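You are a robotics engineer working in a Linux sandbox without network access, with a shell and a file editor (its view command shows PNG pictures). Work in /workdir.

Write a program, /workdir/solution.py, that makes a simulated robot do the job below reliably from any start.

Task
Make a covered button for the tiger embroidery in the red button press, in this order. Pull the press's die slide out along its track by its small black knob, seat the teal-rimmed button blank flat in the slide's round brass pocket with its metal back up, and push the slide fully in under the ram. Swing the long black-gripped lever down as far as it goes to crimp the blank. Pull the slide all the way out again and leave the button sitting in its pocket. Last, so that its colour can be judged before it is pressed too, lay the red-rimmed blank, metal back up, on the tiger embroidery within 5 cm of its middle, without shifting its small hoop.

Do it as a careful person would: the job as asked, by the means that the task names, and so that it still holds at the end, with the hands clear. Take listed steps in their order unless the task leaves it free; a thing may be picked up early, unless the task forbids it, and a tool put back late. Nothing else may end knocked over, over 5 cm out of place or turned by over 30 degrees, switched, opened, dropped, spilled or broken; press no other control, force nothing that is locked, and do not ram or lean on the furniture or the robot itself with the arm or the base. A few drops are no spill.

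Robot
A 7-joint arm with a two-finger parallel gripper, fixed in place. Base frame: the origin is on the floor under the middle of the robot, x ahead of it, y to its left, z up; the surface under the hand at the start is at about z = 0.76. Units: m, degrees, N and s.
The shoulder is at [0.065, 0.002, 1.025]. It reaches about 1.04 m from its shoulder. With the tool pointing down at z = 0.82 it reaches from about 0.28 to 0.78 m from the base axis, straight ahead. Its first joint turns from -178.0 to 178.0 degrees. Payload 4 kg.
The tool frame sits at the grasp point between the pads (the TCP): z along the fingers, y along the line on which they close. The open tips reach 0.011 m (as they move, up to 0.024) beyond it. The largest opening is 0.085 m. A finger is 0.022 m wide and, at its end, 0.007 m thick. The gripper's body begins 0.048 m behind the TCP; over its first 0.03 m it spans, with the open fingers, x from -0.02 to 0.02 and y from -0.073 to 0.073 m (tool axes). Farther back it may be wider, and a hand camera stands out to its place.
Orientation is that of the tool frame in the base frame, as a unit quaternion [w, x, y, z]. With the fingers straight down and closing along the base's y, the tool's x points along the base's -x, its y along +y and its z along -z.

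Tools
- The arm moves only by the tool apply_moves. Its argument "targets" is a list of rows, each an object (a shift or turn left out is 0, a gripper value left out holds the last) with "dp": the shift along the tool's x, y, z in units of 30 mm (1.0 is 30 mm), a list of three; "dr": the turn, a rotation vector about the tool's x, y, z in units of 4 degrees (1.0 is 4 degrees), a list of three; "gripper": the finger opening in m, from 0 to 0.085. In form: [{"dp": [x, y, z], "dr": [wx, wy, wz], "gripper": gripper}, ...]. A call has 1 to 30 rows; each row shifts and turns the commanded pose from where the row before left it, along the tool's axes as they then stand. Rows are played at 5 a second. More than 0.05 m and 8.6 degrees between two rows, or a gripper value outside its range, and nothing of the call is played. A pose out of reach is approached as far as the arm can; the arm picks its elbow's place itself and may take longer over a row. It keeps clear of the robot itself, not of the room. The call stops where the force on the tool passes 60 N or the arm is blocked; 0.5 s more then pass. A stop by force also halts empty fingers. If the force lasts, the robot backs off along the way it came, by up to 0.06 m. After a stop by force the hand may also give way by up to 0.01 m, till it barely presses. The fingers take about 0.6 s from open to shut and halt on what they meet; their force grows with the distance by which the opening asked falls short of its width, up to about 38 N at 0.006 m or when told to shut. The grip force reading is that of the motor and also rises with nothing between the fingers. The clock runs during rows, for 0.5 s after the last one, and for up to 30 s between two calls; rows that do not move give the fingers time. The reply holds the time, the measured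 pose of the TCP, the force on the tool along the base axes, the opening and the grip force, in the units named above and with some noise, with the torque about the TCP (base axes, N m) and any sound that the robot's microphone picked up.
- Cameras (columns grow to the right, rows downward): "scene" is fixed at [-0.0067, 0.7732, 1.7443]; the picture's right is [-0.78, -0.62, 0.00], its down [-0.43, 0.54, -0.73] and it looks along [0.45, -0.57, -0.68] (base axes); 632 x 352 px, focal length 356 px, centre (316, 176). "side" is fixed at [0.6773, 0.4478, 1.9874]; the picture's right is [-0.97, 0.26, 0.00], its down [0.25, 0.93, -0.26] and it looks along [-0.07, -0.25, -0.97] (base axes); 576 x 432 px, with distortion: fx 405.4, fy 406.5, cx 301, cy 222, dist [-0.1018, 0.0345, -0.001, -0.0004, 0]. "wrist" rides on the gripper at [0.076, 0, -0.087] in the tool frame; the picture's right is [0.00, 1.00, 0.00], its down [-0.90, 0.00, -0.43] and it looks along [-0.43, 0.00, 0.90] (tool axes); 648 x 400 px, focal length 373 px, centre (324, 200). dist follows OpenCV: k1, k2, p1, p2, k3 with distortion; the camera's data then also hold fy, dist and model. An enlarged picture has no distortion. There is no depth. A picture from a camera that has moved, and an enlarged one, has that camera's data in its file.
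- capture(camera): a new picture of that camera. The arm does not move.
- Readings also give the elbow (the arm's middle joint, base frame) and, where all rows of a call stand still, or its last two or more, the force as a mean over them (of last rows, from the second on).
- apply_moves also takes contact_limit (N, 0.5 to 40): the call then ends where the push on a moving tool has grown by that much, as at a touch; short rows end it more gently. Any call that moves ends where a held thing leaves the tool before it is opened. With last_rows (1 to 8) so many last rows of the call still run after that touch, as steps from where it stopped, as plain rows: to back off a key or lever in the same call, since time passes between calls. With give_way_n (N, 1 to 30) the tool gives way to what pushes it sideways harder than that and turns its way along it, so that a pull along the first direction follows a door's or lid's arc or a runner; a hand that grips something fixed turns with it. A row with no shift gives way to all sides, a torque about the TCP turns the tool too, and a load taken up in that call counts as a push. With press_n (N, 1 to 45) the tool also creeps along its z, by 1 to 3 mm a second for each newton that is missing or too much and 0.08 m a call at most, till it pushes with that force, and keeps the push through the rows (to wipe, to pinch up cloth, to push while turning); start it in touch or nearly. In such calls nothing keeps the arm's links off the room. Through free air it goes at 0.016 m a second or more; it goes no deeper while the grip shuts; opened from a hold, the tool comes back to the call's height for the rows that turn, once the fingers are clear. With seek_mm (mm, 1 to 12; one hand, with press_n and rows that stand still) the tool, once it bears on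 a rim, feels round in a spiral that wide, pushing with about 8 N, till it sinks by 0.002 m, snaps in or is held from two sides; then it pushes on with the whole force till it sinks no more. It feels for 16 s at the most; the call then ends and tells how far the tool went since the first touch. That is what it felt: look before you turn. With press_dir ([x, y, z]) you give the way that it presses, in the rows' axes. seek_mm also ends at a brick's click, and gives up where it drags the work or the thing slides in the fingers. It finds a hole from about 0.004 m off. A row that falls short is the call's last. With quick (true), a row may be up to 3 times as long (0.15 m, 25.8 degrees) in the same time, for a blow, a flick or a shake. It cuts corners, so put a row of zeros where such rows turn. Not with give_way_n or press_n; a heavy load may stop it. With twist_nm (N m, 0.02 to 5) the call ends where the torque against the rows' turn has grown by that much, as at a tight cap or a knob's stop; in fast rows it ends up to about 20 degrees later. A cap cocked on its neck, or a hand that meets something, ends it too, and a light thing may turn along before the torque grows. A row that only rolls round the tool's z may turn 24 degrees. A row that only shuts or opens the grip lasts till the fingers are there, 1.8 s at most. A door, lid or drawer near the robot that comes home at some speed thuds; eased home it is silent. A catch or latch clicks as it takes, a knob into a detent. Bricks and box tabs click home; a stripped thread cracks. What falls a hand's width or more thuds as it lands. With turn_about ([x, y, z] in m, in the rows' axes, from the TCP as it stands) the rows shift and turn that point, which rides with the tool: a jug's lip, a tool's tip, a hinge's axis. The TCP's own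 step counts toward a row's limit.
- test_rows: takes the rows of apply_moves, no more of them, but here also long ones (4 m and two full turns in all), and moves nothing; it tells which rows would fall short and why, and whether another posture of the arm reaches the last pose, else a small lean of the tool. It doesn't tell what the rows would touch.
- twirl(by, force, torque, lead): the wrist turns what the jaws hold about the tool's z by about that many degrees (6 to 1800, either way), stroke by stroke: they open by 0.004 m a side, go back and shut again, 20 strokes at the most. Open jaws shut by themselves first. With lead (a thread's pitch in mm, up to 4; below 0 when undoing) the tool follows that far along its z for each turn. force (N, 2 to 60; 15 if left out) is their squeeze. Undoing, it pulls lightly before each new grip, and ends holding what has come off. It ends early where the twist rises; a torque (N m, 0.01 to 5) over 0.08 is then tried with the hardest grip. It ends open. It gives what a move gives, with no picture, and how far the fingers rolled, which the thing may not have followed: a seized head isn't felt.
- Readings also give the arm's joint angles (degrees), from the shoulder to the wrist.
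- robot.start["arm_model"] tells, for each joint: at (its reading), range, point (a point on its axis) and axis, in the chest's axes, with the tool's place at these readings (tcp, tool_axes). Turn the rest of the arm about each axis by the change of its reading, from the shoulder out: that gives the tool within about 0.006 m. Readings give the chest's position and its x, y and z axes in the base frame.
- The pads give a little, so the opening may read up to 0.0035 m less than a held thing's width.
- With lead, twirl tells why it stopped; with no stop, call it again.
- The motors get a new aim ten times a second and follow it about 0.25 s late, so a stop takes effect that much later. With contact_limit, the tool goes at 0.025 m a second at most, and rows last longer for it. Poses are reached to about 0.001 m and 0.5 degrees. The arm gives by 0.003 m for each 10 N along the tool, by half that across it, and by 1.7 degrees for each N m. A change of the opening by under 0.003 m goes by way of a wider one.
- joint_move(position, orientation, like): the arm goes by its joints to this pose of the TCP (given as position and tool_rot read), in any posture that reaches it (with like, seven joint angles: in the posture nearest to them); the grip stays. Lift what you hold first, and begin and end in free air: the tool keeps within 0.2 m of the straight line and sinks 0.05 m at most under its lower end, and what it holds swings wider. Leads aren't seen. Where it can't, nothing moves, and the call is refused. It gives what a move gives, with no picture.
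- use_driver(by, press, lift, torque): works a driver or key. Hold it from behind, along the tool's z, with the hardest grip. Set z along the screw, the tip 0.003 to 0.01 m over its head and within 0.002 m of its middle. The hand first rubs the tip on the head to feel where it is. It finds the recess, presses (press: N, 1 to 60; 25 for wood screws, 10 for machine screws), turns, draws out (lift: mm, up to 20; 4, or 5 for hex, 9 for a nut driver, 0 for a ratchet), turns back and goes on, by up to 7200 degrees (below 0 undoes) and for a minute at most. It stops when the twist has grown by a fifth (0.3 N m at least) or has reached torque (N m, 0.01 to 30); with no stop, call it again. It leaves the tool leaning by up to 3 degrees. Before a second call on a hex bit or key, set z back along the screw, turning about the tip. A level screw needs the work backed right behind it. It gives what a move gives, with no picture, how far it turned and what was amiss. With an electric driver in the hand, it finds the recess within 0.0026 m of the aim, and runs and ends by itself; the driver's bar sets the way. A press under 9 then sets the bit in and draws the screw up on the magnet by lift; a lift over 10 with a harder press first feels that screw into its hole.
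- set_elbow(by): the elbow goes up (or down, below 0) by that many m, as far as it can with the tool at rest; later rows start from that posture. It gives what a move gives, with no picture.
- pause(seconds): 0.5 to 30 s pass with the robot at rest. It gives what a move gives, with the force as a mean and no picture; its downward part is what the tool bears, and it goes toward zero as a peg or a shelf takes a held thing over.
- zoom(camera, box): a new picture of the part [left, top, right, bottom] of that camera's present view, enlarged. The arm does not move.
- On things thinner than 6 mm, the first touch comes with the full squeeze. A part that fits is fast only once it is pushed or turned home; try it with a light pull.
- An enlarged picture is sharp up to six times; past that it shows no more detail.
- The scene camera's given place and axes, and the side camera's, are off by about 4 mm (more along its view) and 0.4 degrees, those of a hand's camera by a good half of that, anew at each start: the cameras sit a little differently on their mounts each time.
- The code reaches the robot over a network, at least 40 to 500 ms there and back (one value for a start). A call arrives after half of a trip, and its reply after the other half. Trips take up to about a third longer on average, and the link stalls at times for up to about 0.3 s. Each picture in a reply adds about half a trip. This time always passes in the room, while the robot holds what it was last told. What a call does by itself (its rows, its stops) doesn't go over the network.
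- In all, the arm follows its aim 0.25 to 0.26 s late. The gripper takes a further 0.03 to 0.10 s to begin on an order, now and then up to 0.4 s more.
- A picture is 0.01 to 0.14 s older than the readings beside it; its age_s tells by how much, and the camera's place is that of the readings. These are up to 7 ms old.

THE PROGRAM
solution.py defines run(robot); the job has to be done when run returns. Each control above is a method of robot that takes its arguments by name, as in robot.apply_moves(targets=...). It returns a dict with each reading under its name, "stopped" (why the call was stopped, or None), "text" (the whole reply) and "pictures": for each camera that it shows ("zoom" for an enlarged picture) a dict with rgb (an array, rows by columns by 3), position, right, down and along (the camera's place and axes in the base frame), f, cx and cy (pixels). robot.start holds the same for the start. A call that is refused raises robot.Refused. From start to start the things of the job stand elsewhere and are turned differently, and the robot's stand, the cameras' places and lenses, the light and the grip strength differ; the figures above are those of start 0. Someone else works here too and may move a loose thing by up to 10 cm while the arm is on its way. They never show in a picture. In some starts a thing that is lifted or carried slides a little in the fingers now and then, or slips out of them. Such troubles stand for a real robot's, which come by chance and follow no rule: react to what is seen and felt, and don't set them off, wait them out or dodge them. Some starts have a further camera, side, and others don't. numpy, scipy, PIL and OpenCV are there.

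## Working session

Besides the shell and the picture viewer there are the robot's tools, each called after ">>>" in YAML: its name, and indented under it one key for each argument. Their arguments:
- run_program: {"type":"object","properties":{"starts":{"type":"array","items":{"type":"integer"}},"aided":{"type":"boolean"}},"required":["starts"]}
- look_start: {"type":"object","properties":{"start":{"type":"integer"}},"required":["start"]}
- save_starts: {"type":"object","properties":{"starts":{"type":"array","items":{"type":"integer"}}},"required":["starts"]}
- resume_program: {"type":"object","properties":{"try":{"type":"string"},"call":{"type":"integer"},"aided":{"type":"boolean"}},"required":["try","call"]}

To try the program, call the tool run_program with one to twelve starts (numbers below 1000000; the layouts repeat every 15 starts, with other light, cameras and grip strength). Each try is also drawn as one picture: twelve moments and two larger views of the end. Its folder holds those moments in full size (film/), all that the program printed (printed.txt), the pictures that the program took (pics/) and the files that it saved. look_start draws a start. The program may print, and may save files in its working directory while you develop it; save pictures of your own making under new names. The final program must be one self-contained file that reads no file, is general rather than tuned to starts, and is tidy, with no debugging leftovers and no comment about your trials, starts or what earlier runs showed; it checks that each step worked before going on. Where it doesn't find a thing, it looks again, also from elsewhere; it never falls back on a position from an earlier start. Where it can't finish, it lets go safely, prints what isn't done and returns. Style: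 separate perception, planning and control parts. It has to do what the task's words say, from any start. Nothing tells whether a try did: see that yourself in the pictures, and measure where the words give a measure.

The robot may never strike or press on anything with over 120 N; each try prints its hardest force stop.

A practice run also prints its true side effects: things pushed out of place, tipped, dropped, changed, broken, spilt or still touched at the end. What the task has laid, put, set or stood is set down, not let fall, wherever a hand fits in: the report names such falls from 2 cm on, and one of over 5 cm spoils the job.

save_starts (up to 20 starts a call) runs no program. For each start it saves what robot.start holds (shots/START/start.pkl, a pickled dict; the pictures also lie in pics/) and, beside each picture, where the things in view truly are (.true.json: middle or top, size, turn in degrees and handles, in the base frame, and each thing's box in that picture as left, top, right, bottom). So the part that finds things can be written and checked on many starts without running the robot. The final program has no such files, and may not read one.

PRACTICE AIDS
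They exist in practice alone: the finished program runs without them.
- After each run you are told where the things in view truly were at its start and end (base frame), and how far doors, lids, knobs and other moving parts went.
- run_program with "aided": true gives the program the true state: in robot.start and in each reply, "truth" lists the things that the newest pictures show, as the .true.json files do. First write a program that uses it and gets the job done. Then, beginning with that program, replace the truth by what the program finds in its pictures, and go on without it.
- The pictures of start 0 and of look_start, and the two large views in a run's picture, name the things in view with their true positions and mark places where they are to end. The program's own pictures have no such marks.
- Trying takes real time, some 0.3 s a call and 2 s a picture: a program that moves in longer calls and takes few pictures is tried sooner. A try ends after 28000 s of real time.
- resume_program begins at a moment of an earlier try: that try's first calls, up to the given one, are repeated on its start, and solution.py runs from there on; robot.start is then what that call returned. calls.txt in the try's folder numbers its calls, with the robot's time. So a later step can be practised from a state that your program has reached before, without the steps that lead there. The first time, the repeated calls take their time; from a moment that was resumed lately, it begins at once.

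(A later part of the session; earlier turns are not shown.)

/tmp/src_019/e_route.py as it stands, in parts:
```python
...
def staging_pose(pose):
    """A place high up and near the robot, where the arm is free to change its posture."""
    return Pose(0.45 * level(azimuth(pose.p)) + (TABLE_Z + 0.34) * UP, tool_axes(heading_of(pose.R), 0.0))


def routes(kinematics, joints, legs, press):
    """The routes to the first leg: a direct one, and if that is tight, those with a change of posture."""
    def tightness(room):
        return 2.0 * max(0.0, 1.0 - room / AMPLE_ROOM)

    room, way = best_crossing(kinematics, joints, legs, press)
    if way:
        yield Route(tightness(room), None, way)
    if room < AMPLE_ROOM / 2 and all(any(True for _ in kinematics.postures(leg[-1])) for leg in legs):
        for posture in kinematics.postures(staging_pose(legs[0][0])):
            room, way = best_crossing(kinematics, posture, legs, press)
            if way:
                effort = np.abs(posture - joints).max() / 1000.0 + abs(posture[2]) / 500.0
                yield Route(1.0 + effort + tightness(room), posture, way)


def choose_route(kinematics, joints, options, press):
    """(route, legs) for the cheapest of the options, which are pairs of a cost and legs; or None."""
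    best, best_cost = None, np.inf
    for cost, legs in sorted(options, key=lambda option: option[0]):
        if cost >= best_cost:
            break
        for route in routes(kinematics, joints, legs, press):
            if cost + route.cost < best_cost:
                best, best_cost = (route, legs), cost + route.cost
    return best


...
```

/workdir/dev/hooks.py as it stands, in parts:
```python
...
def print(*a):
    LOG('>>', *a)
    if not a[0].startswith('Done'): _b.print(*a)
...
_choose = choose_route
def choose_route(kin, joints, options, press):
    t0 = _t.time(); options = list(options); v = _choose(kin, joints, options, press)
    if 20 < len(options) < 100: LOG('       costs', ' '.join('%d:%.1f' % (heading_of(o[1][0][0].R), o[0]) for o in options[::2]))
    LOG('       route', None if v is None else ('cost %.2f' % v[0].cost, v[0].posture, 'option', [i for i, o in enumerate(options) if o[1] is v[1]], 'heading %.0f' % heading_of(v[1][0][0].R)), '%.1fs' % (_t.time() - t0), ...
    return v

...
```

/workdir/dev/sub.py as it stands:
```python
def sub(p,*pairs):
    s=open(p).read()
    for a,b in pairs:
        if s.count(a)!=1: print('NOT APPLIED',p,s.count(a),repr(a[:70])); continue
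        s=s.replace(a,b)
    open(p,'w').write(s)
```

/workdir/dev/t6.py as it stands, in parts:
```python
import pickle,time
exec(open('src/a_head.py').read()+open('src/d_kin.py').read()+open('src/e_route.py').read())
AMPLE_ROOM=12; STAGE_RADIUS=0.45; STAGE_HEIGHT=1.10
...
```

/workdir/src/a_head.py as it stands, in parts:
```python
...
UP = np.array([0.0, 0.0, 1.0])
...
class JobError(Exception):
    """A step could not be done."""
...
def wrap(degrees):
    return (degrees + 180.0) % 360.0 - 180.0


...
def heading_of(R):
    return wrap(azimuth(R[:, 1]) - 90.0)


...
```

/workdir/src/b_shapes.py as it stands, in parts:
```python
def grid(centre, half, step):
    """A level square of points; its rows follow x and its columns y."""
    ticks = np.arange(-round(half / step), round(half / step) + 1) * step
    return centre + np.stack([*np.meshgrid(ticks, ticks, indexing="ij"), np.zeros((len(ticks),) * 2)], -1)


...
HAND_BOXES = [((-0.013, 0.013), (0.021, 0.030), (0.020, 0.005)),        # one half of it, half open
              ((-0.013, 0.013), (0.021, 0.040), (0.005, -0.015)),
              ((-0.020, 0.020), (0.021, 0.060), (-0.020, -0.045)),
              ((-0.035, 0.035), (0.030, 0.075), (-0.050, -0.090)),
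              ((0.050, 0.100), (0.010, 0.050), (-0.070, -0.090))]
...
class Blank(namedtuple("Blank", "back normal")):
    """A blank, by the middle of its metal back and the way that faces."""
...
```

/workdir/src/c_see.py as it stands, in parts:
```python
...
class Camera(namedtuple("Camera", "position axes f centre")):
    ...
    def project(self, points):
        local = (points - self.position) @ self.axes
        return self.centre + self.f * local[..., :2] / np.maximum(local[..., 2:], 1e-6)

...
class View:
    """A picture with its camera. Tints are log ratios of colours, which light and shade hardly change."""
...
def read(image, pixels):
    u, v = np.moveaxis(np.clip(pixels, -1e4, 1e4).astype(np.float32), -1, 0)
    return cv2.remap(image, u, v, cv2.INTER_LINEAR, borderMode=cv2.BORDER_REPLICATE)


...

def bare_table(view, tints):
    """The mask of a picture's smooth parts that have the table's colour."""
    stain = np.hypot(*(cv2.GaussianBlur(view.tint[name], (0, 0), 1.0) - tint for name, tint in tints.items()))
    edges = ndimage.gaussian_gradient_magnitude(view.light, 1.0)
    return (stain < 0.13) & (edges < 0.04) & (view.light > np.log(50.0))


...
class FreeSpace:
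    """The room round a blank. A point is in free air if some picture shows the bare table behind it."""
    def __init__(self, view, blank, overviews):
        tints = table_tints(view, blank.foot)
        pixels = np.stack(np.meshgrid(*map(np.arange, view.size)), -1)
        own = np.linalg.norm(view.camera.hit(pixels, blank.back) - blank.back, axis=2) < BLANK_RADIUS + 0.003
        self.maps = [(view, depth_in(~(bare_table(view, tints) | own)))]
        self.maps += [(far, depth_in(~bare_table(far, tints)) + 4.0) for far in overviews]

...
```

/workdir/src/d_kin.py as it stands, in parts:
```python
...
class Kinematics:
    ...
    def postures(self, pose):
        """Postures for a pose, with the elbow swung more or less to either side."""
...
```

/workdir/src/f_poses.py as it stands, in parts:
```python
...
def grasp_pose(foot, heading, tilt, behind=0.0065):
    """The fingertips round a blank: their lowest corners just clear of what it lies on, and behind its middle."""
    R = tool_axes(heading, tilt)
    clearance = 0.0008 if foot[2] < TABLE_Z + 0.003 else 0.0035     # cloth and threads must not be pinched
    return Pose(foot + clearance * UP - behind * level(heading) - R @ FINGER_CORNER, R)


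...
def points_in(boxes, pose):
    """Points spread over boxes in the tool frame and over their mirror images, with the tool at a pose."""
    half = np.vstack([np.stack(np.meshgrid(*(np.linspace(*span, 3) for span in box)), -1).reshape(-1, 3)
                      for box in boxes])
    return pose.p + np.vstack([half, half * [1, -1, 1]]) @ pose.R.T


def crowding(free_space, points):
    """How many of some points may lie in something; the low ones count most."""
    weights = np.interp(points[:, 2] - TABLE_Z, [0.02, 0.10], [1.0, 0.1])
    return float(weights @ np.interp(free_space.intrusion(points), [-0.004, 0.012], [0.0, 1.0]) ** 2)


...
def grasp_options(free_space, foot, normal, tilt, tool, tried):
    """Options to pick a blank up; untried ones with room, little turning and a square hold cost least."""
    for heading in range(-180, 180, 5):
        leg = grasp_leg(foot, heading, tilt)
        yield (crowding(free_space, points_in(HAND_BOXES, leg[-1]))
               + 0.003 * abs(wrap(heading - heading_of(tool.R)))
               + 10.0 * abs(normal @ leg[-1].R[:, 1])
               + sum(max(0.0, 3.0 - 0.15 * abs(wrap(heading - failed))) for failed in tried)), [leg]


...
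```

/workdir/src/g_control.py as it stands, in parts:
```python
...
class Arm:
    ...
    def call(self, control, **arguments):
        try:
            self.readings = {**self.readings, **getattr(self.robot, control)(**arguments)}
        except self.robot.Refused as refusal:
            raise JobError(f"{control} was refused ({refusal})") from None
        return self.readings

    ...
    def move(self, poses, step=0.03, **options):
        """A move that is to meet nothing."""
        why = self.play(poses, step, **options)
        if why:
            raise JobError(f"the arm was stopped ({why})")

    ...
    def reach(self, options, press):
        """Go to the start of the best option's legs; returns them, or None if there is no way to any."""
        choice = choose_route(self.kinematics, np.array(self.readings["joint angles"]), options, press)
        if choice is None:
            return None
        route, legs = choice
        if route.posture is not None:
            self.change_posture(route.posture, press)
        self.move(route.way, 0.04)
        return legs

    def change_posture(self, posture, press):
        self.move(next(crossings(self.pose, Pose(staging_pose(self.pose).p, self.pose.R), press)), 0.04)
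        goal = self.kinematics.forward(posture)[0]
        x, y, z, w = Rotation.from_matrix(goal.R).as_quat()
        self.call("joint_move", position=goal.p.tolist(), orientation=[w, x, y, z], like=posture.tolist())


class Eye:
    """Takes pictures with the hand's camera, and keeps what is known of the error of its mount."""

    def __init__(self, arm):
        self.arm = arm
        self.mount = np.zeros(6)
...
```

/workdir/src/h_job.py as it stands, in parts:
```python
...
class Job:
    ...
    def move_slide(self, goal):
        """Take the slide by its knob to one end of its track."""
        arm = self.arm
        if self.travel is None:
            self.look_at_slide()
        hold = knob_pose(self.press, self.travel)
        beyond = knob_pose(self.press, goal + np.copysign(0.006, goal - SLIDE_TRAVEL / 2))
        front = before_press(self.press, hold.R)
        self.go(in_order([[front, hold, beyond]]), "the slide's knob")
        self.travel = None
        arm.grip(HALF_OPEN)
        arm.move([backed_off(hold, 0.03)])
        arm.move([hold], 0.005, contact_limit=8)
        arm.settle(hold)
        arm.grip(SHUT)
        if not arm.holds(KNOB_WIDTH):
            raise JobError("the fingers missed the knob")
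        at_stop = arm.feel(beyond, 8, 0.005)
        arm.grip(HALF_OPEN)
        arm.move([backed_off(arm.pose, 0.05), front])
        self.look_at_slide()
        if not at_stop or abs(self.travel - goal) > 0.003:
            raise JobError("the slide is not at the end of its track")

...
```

View /workdir/pics/a.png

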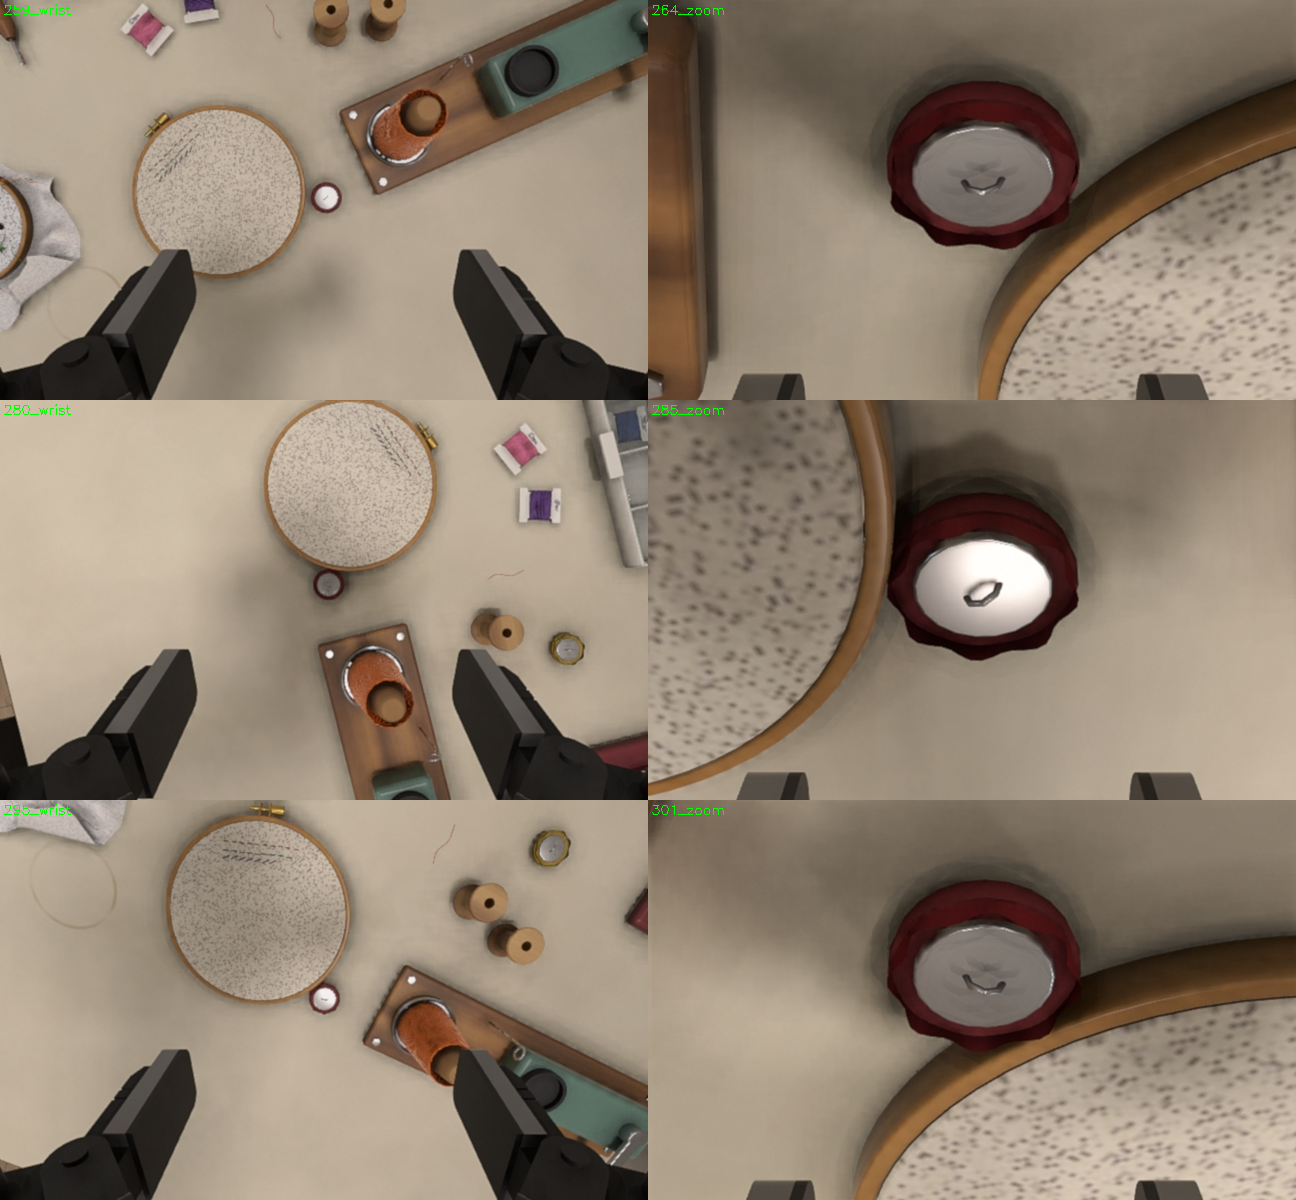

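```bash
cd /workdir && cat dev/lib.py; cat dev/t25.py | head -40
```

```text
import numpy as np, cv2, pickle
from scipy.spatial.transform import Rotation as Rot
def quat2R(q): return Rot.from_quat([q[1],q[2],q[3],q[0]]).as_matrix()
def R2quat(R):
    q=Rot.from_matrix(R).as_quat(); return [float(q[3]),float(q[0]),float(q[1]),float(q[2])]
def toolR(head,tilt=0,roll=0):
    R0=np.diag([-1.,1,-1])
    return Rot.from_euler('z',head,degrees=True).as_matrix()@Rot.from_euler('y',-tilt,degrees=True).as_matrix()@R0@Rot.from_euler('z',roll,degrees=True).as_matrix()
class Arm:
    def __init__(s,robot):
        s.r=robot; s.last=robot.start
    @property
    def p(s): return np.array(s.last['position'])
    @property
    def R(s): return quat2R(s.last['tool_rot'])
    def rows(s,poses,step=0.04,rstep=7,grip=None):
        p,R=s.p,s.R; rows=[]
        for p1,R1 in poses:
            p1=np.array(p1,float)
            rv=Rot.from_matrix(R.T@R1).as_rotvec()
            n=max(1,int(np.ceil(max(np.linalg.norm(p1-p)/step,np.degrees(np.linalg.norm(rv))/rstep))))
            d=(p1-p)/n; dR=Rot.from_rotvec(rv/n).as_matrix()
            for i in range(n):
                row={'dp':(R.T@d/0.03).tolist(),'dr':(np.degrees(rv/n)/4).tolist()}
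                if grip is not None: row['gripper']=grip
                rows.append(row); R=R@dR
            p=p1
        return rows
    def go(s,poses,step=0.04,rstep=7,grip=None,**kw):
        rows=s.rows(poses,step,rstep,grip)
        for i in range(0,len(rows),30):
            s.last=s.r.apply_moves(targets=rows[i:i+30],**kw)
            if s.last['stopped']: break
        e=s.p-np.array(poses[-1][0]); a=np.degrees(Rot.from_matrix(poses[-1][1].T@s.R).magnitude())
        print('go',np.round(poses[-1][0],4),'err',np.round(e*1000,1),round(a,2),'stop',s.last['stopped'],'F',s.last['ft_force'],'open',s.last['opening'],'q',s.last['joint angles'],'t',s.last['time'])
        return s.last
    def grip(s,w,n=1):
        s.last=s.r.apply_moves(targets=[{'gripper':w}]*n); print('grip',w,s.last['opening'],s.last['finger_force'],s.last['ft_force']); return s.last
def jmove(a,k,p,R,like):
    q=k.ik(np.array(p,float),R,like)
    print('ik',None if q is None else np.round(q))
    try:
        a.last=a.r.joint_move(position=list(map(float,p)),orientation=R2quat(R),like=[float(x) for x in (q if q is not None else like)])
    except a.r.Refused as e:
        print('refused',e); return
    print('jm',p,'err',np.round((a.p-p)*1000,1),a.last['stopped'],a.last['joint angles'],a.last['time'])
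def zoom_at(robot,a,pt,z):
    R=a.R; c=a.p+R@np.array([0.076,0,-0.087]); d=R.T@(np.array(pt)-c)
    al=d@[-0.4306,0,0.9026]; u=324+372.8*d[1]/al; v=200+372.8*(d@[-0.9026,0,-0.4306])/al
    w,h=324/z,200/z; u=np.clip(u,w,648-w); v=np.clip(v,h,400-h)
    return robot.zoom(camera='wrist',box=[int(u-w),int(v-h),int(u+w),int(v+h)])
import sys,glob,pickle,re; sys.path.insert(0,'/workdir')
from solution import *
kin=Kinematics(pickle.load(open('shots/0/start.pkl','rb')))
done=set()
for run in sorted(glob.glob('runs/01[0479]_start*'),key=lambda r:int(r.split('start')[1])%15):
    n=int(run.split('start')[1])%15
    try: L=open(run+'/log.txt').read()
    except: continue
    m=re.findall(r'fit_press \[Press\[(.*?)\] (\S+),',L); h=re.findall(r'spot_hoop \[(.*?)\]',L)
    if n in done or not m or not h: continue
    done.add(n)
    press=Press(np.array(m[-1][0].split(),float)/1000,float(m[-1][1])); hoop=np.array(h[-1].split(),float)/1000
    def q4(foot,heading,tilt,up):
        ps=[p[3] for p in kin.postures(shifted(grasp_pose(foot,heading,tilt),up*UP))]
        return '%3.0f'%max(ps) if ps else ' - '
    pk=press.pocket(0.08); far=hoop+0.02*level(azimuth(hoop))
    print(n,'pocket r %.2f off %4.0f'%(np.hypot(*pk[:2]),wrap(press.heading-azimuth(pk))),*[q4(pk,press.heading,t,0.045) for t in (5,10,15,20,25)],'| hoop r %.2f'%np.hypot(*hoop[:2]),*[q4(far,azimuth(hoop)+30,t,0.045) for t in (5,10,15,20,25)], re.findall(r'least_tilt (\d+)',L)[:2])
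```

```bash
cd /workdir && cat > dev/t26.py <<'EOF'
import sys,json,subprocess; sys.path.insert(0,'/workdir')
exec(''.join(open(f).read() for f in sorted(__import__('glob').glob('/workdir/src/[a-z]_*.py'))))
def load(f):
    d=json.load(open(f[:-4]+'.json')); d['rgb']=cv2.imread(f)[...,::-1]; return View(d,np.zeros(6))
if __name__=='__main__':
    ims=[]
    for f,b in (('259',[541.3,261.2,769]),('280',[547.8,272.4,769]),('295',[548.4,271.4,769])):
        v=load('runs/030_start54/pics/%s_wrist.png'%f); blank=Blank(np.array(b)/1000,UP)
        fs=FreeSpace(v,blank,[])
        d=fs.maps[0][1]
        im=v.rgb.copy(); im[d>0]=im[d>0]*0.5+[120,0,0]; ims.append(im[...,::-1].astype(np.uint8))
        print(' '.join('%d:%.1f'%(h,crowding(fs,points_in(HAND_BOXES,grasp_pose(blank.foot,h,25)))) for h in range(-180,180,15)))
    cv2.imwrite('pics/a.png',np.hstack(ims))
EOF
python3 dev/t26.py
```

```text
-180:12.4 -165:8.0 -150:5.5 -135:4.5 -120:3.0 -105:4.9 -90:5.0 -75:5.3 -60:5.0 -45:3.9 -30:4.7 -15:5.6 0:5.8 15:10.3 30:10.0 45:12.2 60:9.8 75:12.8 90:15.4 105:15.4 120:16.5 135:15.8 150:13.9 165:16.0
-180:6.9 -165:6.6 -150:5.4 -135:5.3 -120:5.6 -105:5.1 -90:5.2 -75:5.0 -60:4.1 -45:3.0 -30:3.2 -15:4.4 0:7.2 15:7.7 30:10.2 45:9.9 60:8.5 75:13.9 90:15.6 105:18.0 120:17.5 135:15.6 150:13.9 165:10.7
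-180:12.0 -165:7.6 -150:6.2 -135:5.6 -120:2.9 -105:3.9 -90:3.6 -75:3.7 -60:5.9 -45:6.2 -30:5.8 -15:6.0 0:4.6 15:5.2 30:6.9 45:9.3 60:9.5 75:11.7 90:14.1 105:14.7 120:14.7 135:15.7 150:12.0 165:13.5
```

View /workdir/pics/a.png

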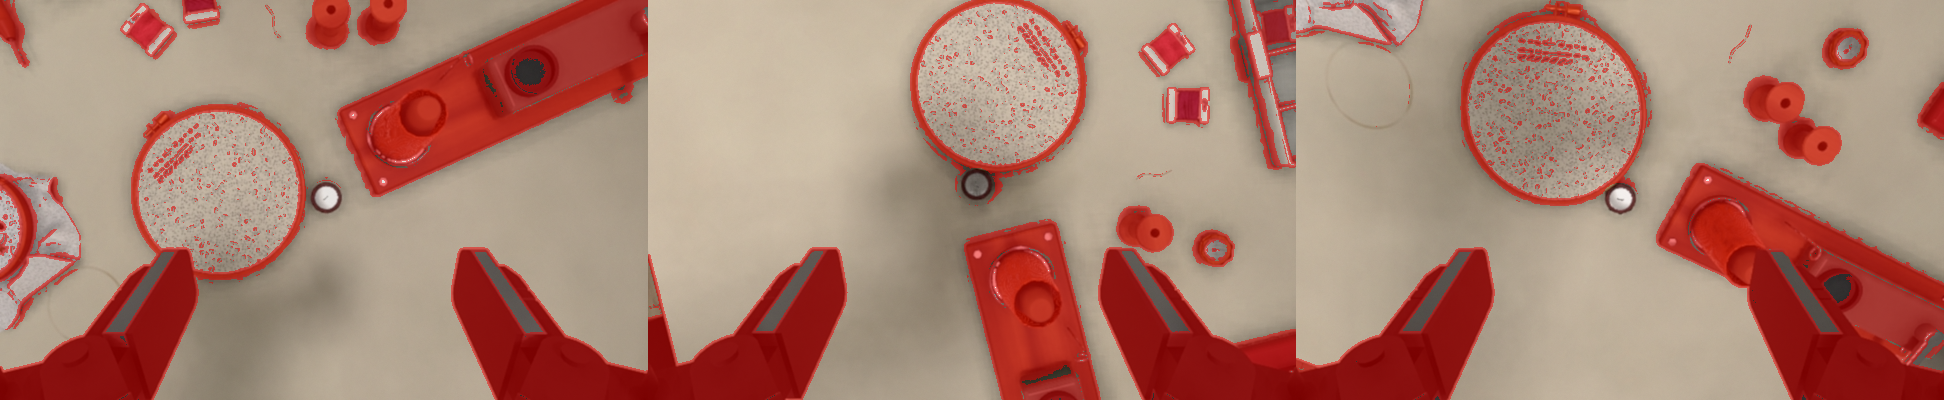

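```bash
cd /workdir && PYTHONPATH=dev python3 - <<'EOF'
from sub import sub
sub('src/c_see.py',
('''def bare_table(view, tints):
    """The mask of a picture's smooth parts that have the table's colour."""
    stain = np.hypot(*(cv2.GaussianBlur(view.tint[name], (0, 0), 1.0) - tint for name, tint in tints.items()))
    edges = ndimage.gaussian_gradient_magnitude(view.light, 1.0)
    return (stain < 0.13) & (edges < 0.04) & (view.light > np.log(50.0))
''','''def bare_table(view, tints, place):
    """The mask of a picture's smooth parts that have the table's colour.

    Enclosed patches belong to the things that enclose them, except the one that a place lies in.
    """
    stain = np.hypot(*(cv2.GaussianBlur(view.tint[name], (0, 0), 1.0) - tint for name, tint in tints.items()))
    edges = ndimage.gaussian_gradient_magnitude(view.light, 1.0)
    plain = (stain < 0.13) & (edges < 0.04) & (view.light > np.log(50.0))
    patches, count = ndimage.label(plain)
    columns, rows = np.clip(view.camera.project(grid(place, 0.024, 0.002)), 0, view.size - 1).astype(int).T
    votes = np.bincount(patches[rows, columns].ravel(), minlength=count + 2)[1:]
    return ~ndimage.binary_fill_holes(~plain) | (patches == 1 + votes.argmax())
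'''),
('bare_table(view, tints) | own','bare_table(view, tints, blank.foot) | own'),
('~bare_table(far, tints))','~bare_table(far, tints, blank.foot))'))
EOF
python3 dev/t26.py
```

```text
-180:63.8 -165:54.4 -150:45.5 -135:38.9 -120:34.6 -105:38.6 -90:41.0 -75:46.1 -60:50.6 -45:49.0 -30:46.8 -15:37.1 0:26.7 15:22.9 30:19.1 45:18.1 60:17.2 75:17.2 90:17.7 105:23.1 120:34.7 135:47.0 150:60.4 165:66.0
-180:67.8 -165:61.0 -150:52.7 -135:46.0 -120:40.5 -105:42.3 -90:49.7 -75:54.2 -60:58.5 -45:61.4 -30:58.0 -15:50.1 0:40.0 15:30.0 30:22.7 45:15.8 60:13.7 75:17.2 90:22.5 105:34.6 120:45.4 135:58.5 150:71.1 165:72.9
-180:57.7 -165:52.7 -150:45.4 -135:36.2 -120:32.0 -105:30.8 -90:36.8 -75:40.6 -60:47.3 -45:47.9 -30:44.8 -15:33.5 0:20.3 15:13.9 30:12.6 45:13.1 60:13.6 75:18.1 90:21.0 105:24.7 120:33.3 135:43.9 150:55.9 165:61.6
```

View /workdir/pics/a.png

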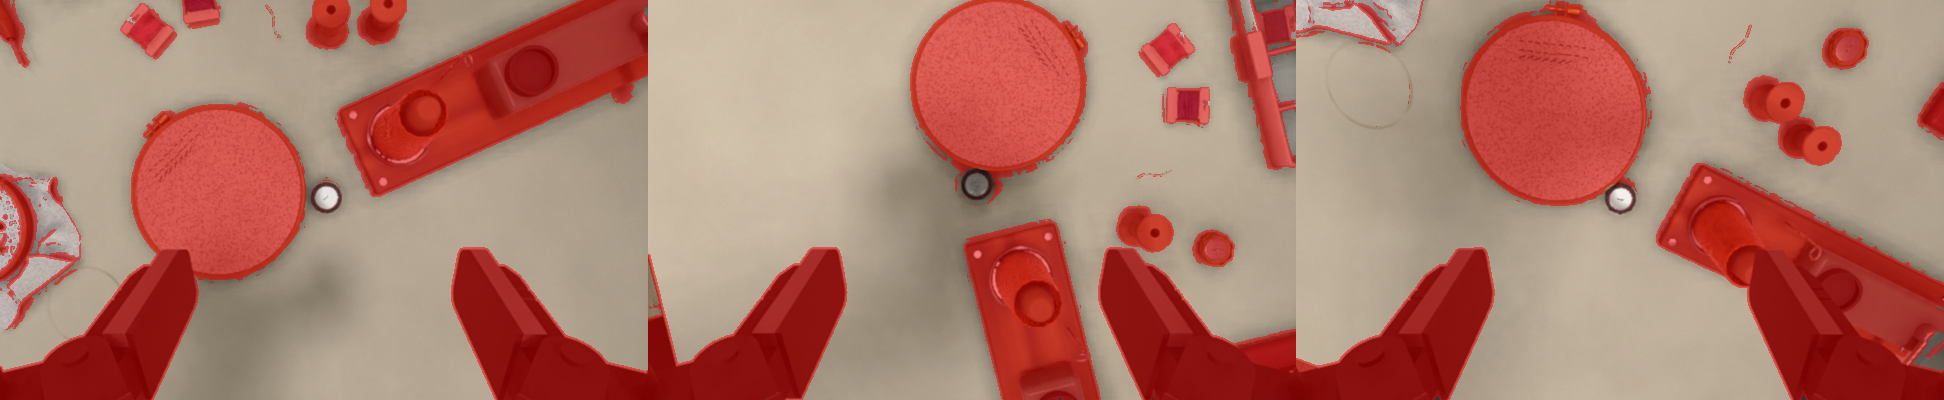

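```bash
cd /workdir && PYTHONPATH=dev python3 - <<'EOF'
from sub import sub
sub('src/f_poses.py',
('[0.02, 0.10], [1.0, 0.1])','[0.008, 0.02, 0.10], [5.0, 1.0, 0.1])'),
('''        yield (crowding(free_space, points_in(HAND_BOXES, leg[-1]))
               + 0.003 * abs(wrap(heading - heading_of(tool.R)))
               + 10.0 * abs(normal @ leg[-1].R[:, 1])
               + sum(max(0.0, 3.0 - 0.15 * abs(wrap(heading - failed))) for failed in tried)), [leg]
''','''        cost = (crowding(free_space, points_in(HAND_BOXES, leg[-1]))
                + 0.003 * abs(wrap(heading - heading_of(tool.R))) + 10.0 * abs(normal @ leg[-1].R[:, 1]))
        repeats = sum(max(0.0, 1.0 - abs(wrap(heading - failed)) / 20.0) for failed in tried)
        yield cost + repeats * (3.0 + cost), [leg]
'''))
sub('src/h_job.py',('np.copysign(0.006, goal','np.copysign(0.010, goal'))
EOF
python3 dev/t26.py; sed -n 1,40p dev/t20.py
```

```text
-180:89.8 -165:73.1 -150:56.0 -135:41.2 -120:34.7 -105:39.4 -90:47.1 -75:61.7 -60:74.0 -45:75.9 -30:74.6 -15:57.1 0:37.6 15:29.5 30:22.3 45:18.9 60:17.4 75:17.3 90:19.4 105:27.6 120:43.3 135:63.2 150:85.8 165:94.3
-180:102.2 -165:91.1 -150:75.8 -135:57.7 -120:44.1 -105:50.0 -90:69.8 -75:81.5 -60:91.9 -45:97.7 -30:96.9 -15:85.2 0:62.0 15:43.8 30:31.3 45:18.8 60:15.5 75:20.3 90:29.0 105:46.6 120:64.5 135:89.5 150:109.4 165:110.5
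-180:88.1 -165:77.9 -150:62.3 -135:41.5 -120:32.1 -105:32.1 -90:48.7 -75:63.9 -60:76.1 -45:81.4 -30:79.1 -15:61.4 0:37.1 15:22.7 30:16.7 45:14.3 60:13.7 75:18.8 90:24.5 105:31.6 120:46.1 135:66.1 150:89.5 165:96.3
import pickle,glob,numpy as np
for r in sorted(glob.glob('runs/01[0-9]_start*/truth.pkl')):
    T=pickle.load(open(r,'rb'))
    n,t=T[-1]
    h=[x for x in t if x['name'].startswith('tiger')]
    if not h: continue
    h=h[0]; hc=np.array(h['centre'])
    b=[x for x in t if x['name']=='button blank' and np.linalg.norm(np.array(x['centre'])-hc)<0.05]
    if not b: continue
    a=np.radians(h['yaw'] if 'yaw' in h else h.get('turn',0)); R=np.array([[np.cos(a),np.sin(a)],[-np.sin(a),np.cos(a)]])
    print(r[5:16], np.degrees(a).round(), 'blank', (R@(np.array(b[0]['centre'])-hc)[:2]*1000).round(), b[0]['centre'][2], b[0]['tilt'])
T=pickle.load(open('runs/021_start48/truth.pkl','rb'))
for x in T[0][1]:
    if x['name'] in('parked thread','linen cloth','tiger embroidery hoop'): print(x)
print()
for x in T[-1][1]:
    if x['name'] in('parked thread',): print(x['centre'],end=' ')
```

```bash
cd /workdir && PYTHONPATH=dev python3 - <<'EOF'
from sub import sub
sub('src/e_route.py',
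('def routes(kinematics, joints, legs, press):\n    """The routes to the first leg: a direct one, and if that is tight, those with a change of posture."""',
 'def routes(kinematics, joints, legs, press, barred):\n    """The routes to the first leg: a direct one, and if that is tight, those by way of a posture not barred."""'),
('''        for posture in kinematics.postures(staging_pose(legs[0][0])):
''','''        for posture in kinematics.postures(staging_pose(legs[0][0])):
            if any(np.abs(posture - other).max() < 30.0 for other in barred):
                continue
'''),
('def choose_route(kinematics, joints, options, press):','def choose_route(kinematics, joints, options, press, barred):'),
('routes(kinematics, joints, legs, press):\n            if cost','routes(kinematics, joints, legs, press, barred):\n            if cost'))
sub('src/g_control.py',
('''        choice = choose_route(self.kinematics, np.array(self.readings["joint angles"]), options, press)
        if choice is None:
            return None
        route, legs = choice
        if route.posture is not None:
            self.change_posture(route.posture, press)
        self.move(route.way, 0.04)
        return legs

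    def change_posture(self, posture, press):
''','''        options, barred = list(options), []
        while len(barred) < 4:
            choice = choose_route(self.kinematics, np.array(self.readings["joint angles"]), options, press, barred)
            if choice is None:
                break
            route, legs = choice
            if route.posture is None or self.change_posture(route.posture, press):
                self.move(route.way, 0.04)
                return legs
            barred.append(route.posture)
        return None

    def change_posture(self, posture, press):
        """Go to free air and from there by the joints; tells whether the robot found a way."""
'''),
('''        self.call("joint_move", position=goal.p.tolist(), orientation=[w, x, y, z], like=posture.tolist())
''','''        try:
            self.call("joint_move", position=goal.p.tolist(), orientation=[w, x, y, z], like=posture.tolist())
        except JobError:
            return False
        if self.readings["stopped"]:
            raise JobError(f"the arm was stopped ({self.readings['stopped']})")
        return True
'''))
sub('dev/hooks.py',('def choose_route(kin, joints, options, press):','def choose_route(kin, joints, options, press, barred):'),('_choose(kin, joints, options, press)','_choose(kin, joints, options, press, barred)'),
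("'%.1fs' % (_t.time() - t0), 'q', joints)","'%.1fs' % (_t.time() - t0), 'q', joints, *(['BARRED', len(barred)] if barred else []))"),
("options[::2]))","options[::3]))"))
EOF
python3 build.py hooks; cat summ.py | head -40
```

```text
1455 lines
import pickle, json, numpy as np
for s in range(20):
    d=pickle.load(open(f'shots/{s}/start.pkl','rb'))
    print('---',s,d['position'],d['tool_rot'],d['chest position'],d['joint angles'],{c:(p['rgb'].shape[:2],p['f'],'dist' in p) for c,p in d['pictures'].items()})
    seen=set()
    for c in d['pictures']:
        t=json.load(open(f'shots/{s}/pics/000_{c}.true.json'))
        for th in t['things']:
            th.pop('box',None)
            k=json.dumps(th)
            if k in seen: continue
            seen.add(k)
            if 'winder' in th['name']: continue
            print('   ',th['name'],th.get('centre',th.get('top')),th.get('handles',''),th.get('axis',''),th.get('pivot',''),th.get('shut_open',''),th.get('now',''),th.get('size',''),th.get('yaw',''),th.get('tilt',''))
```

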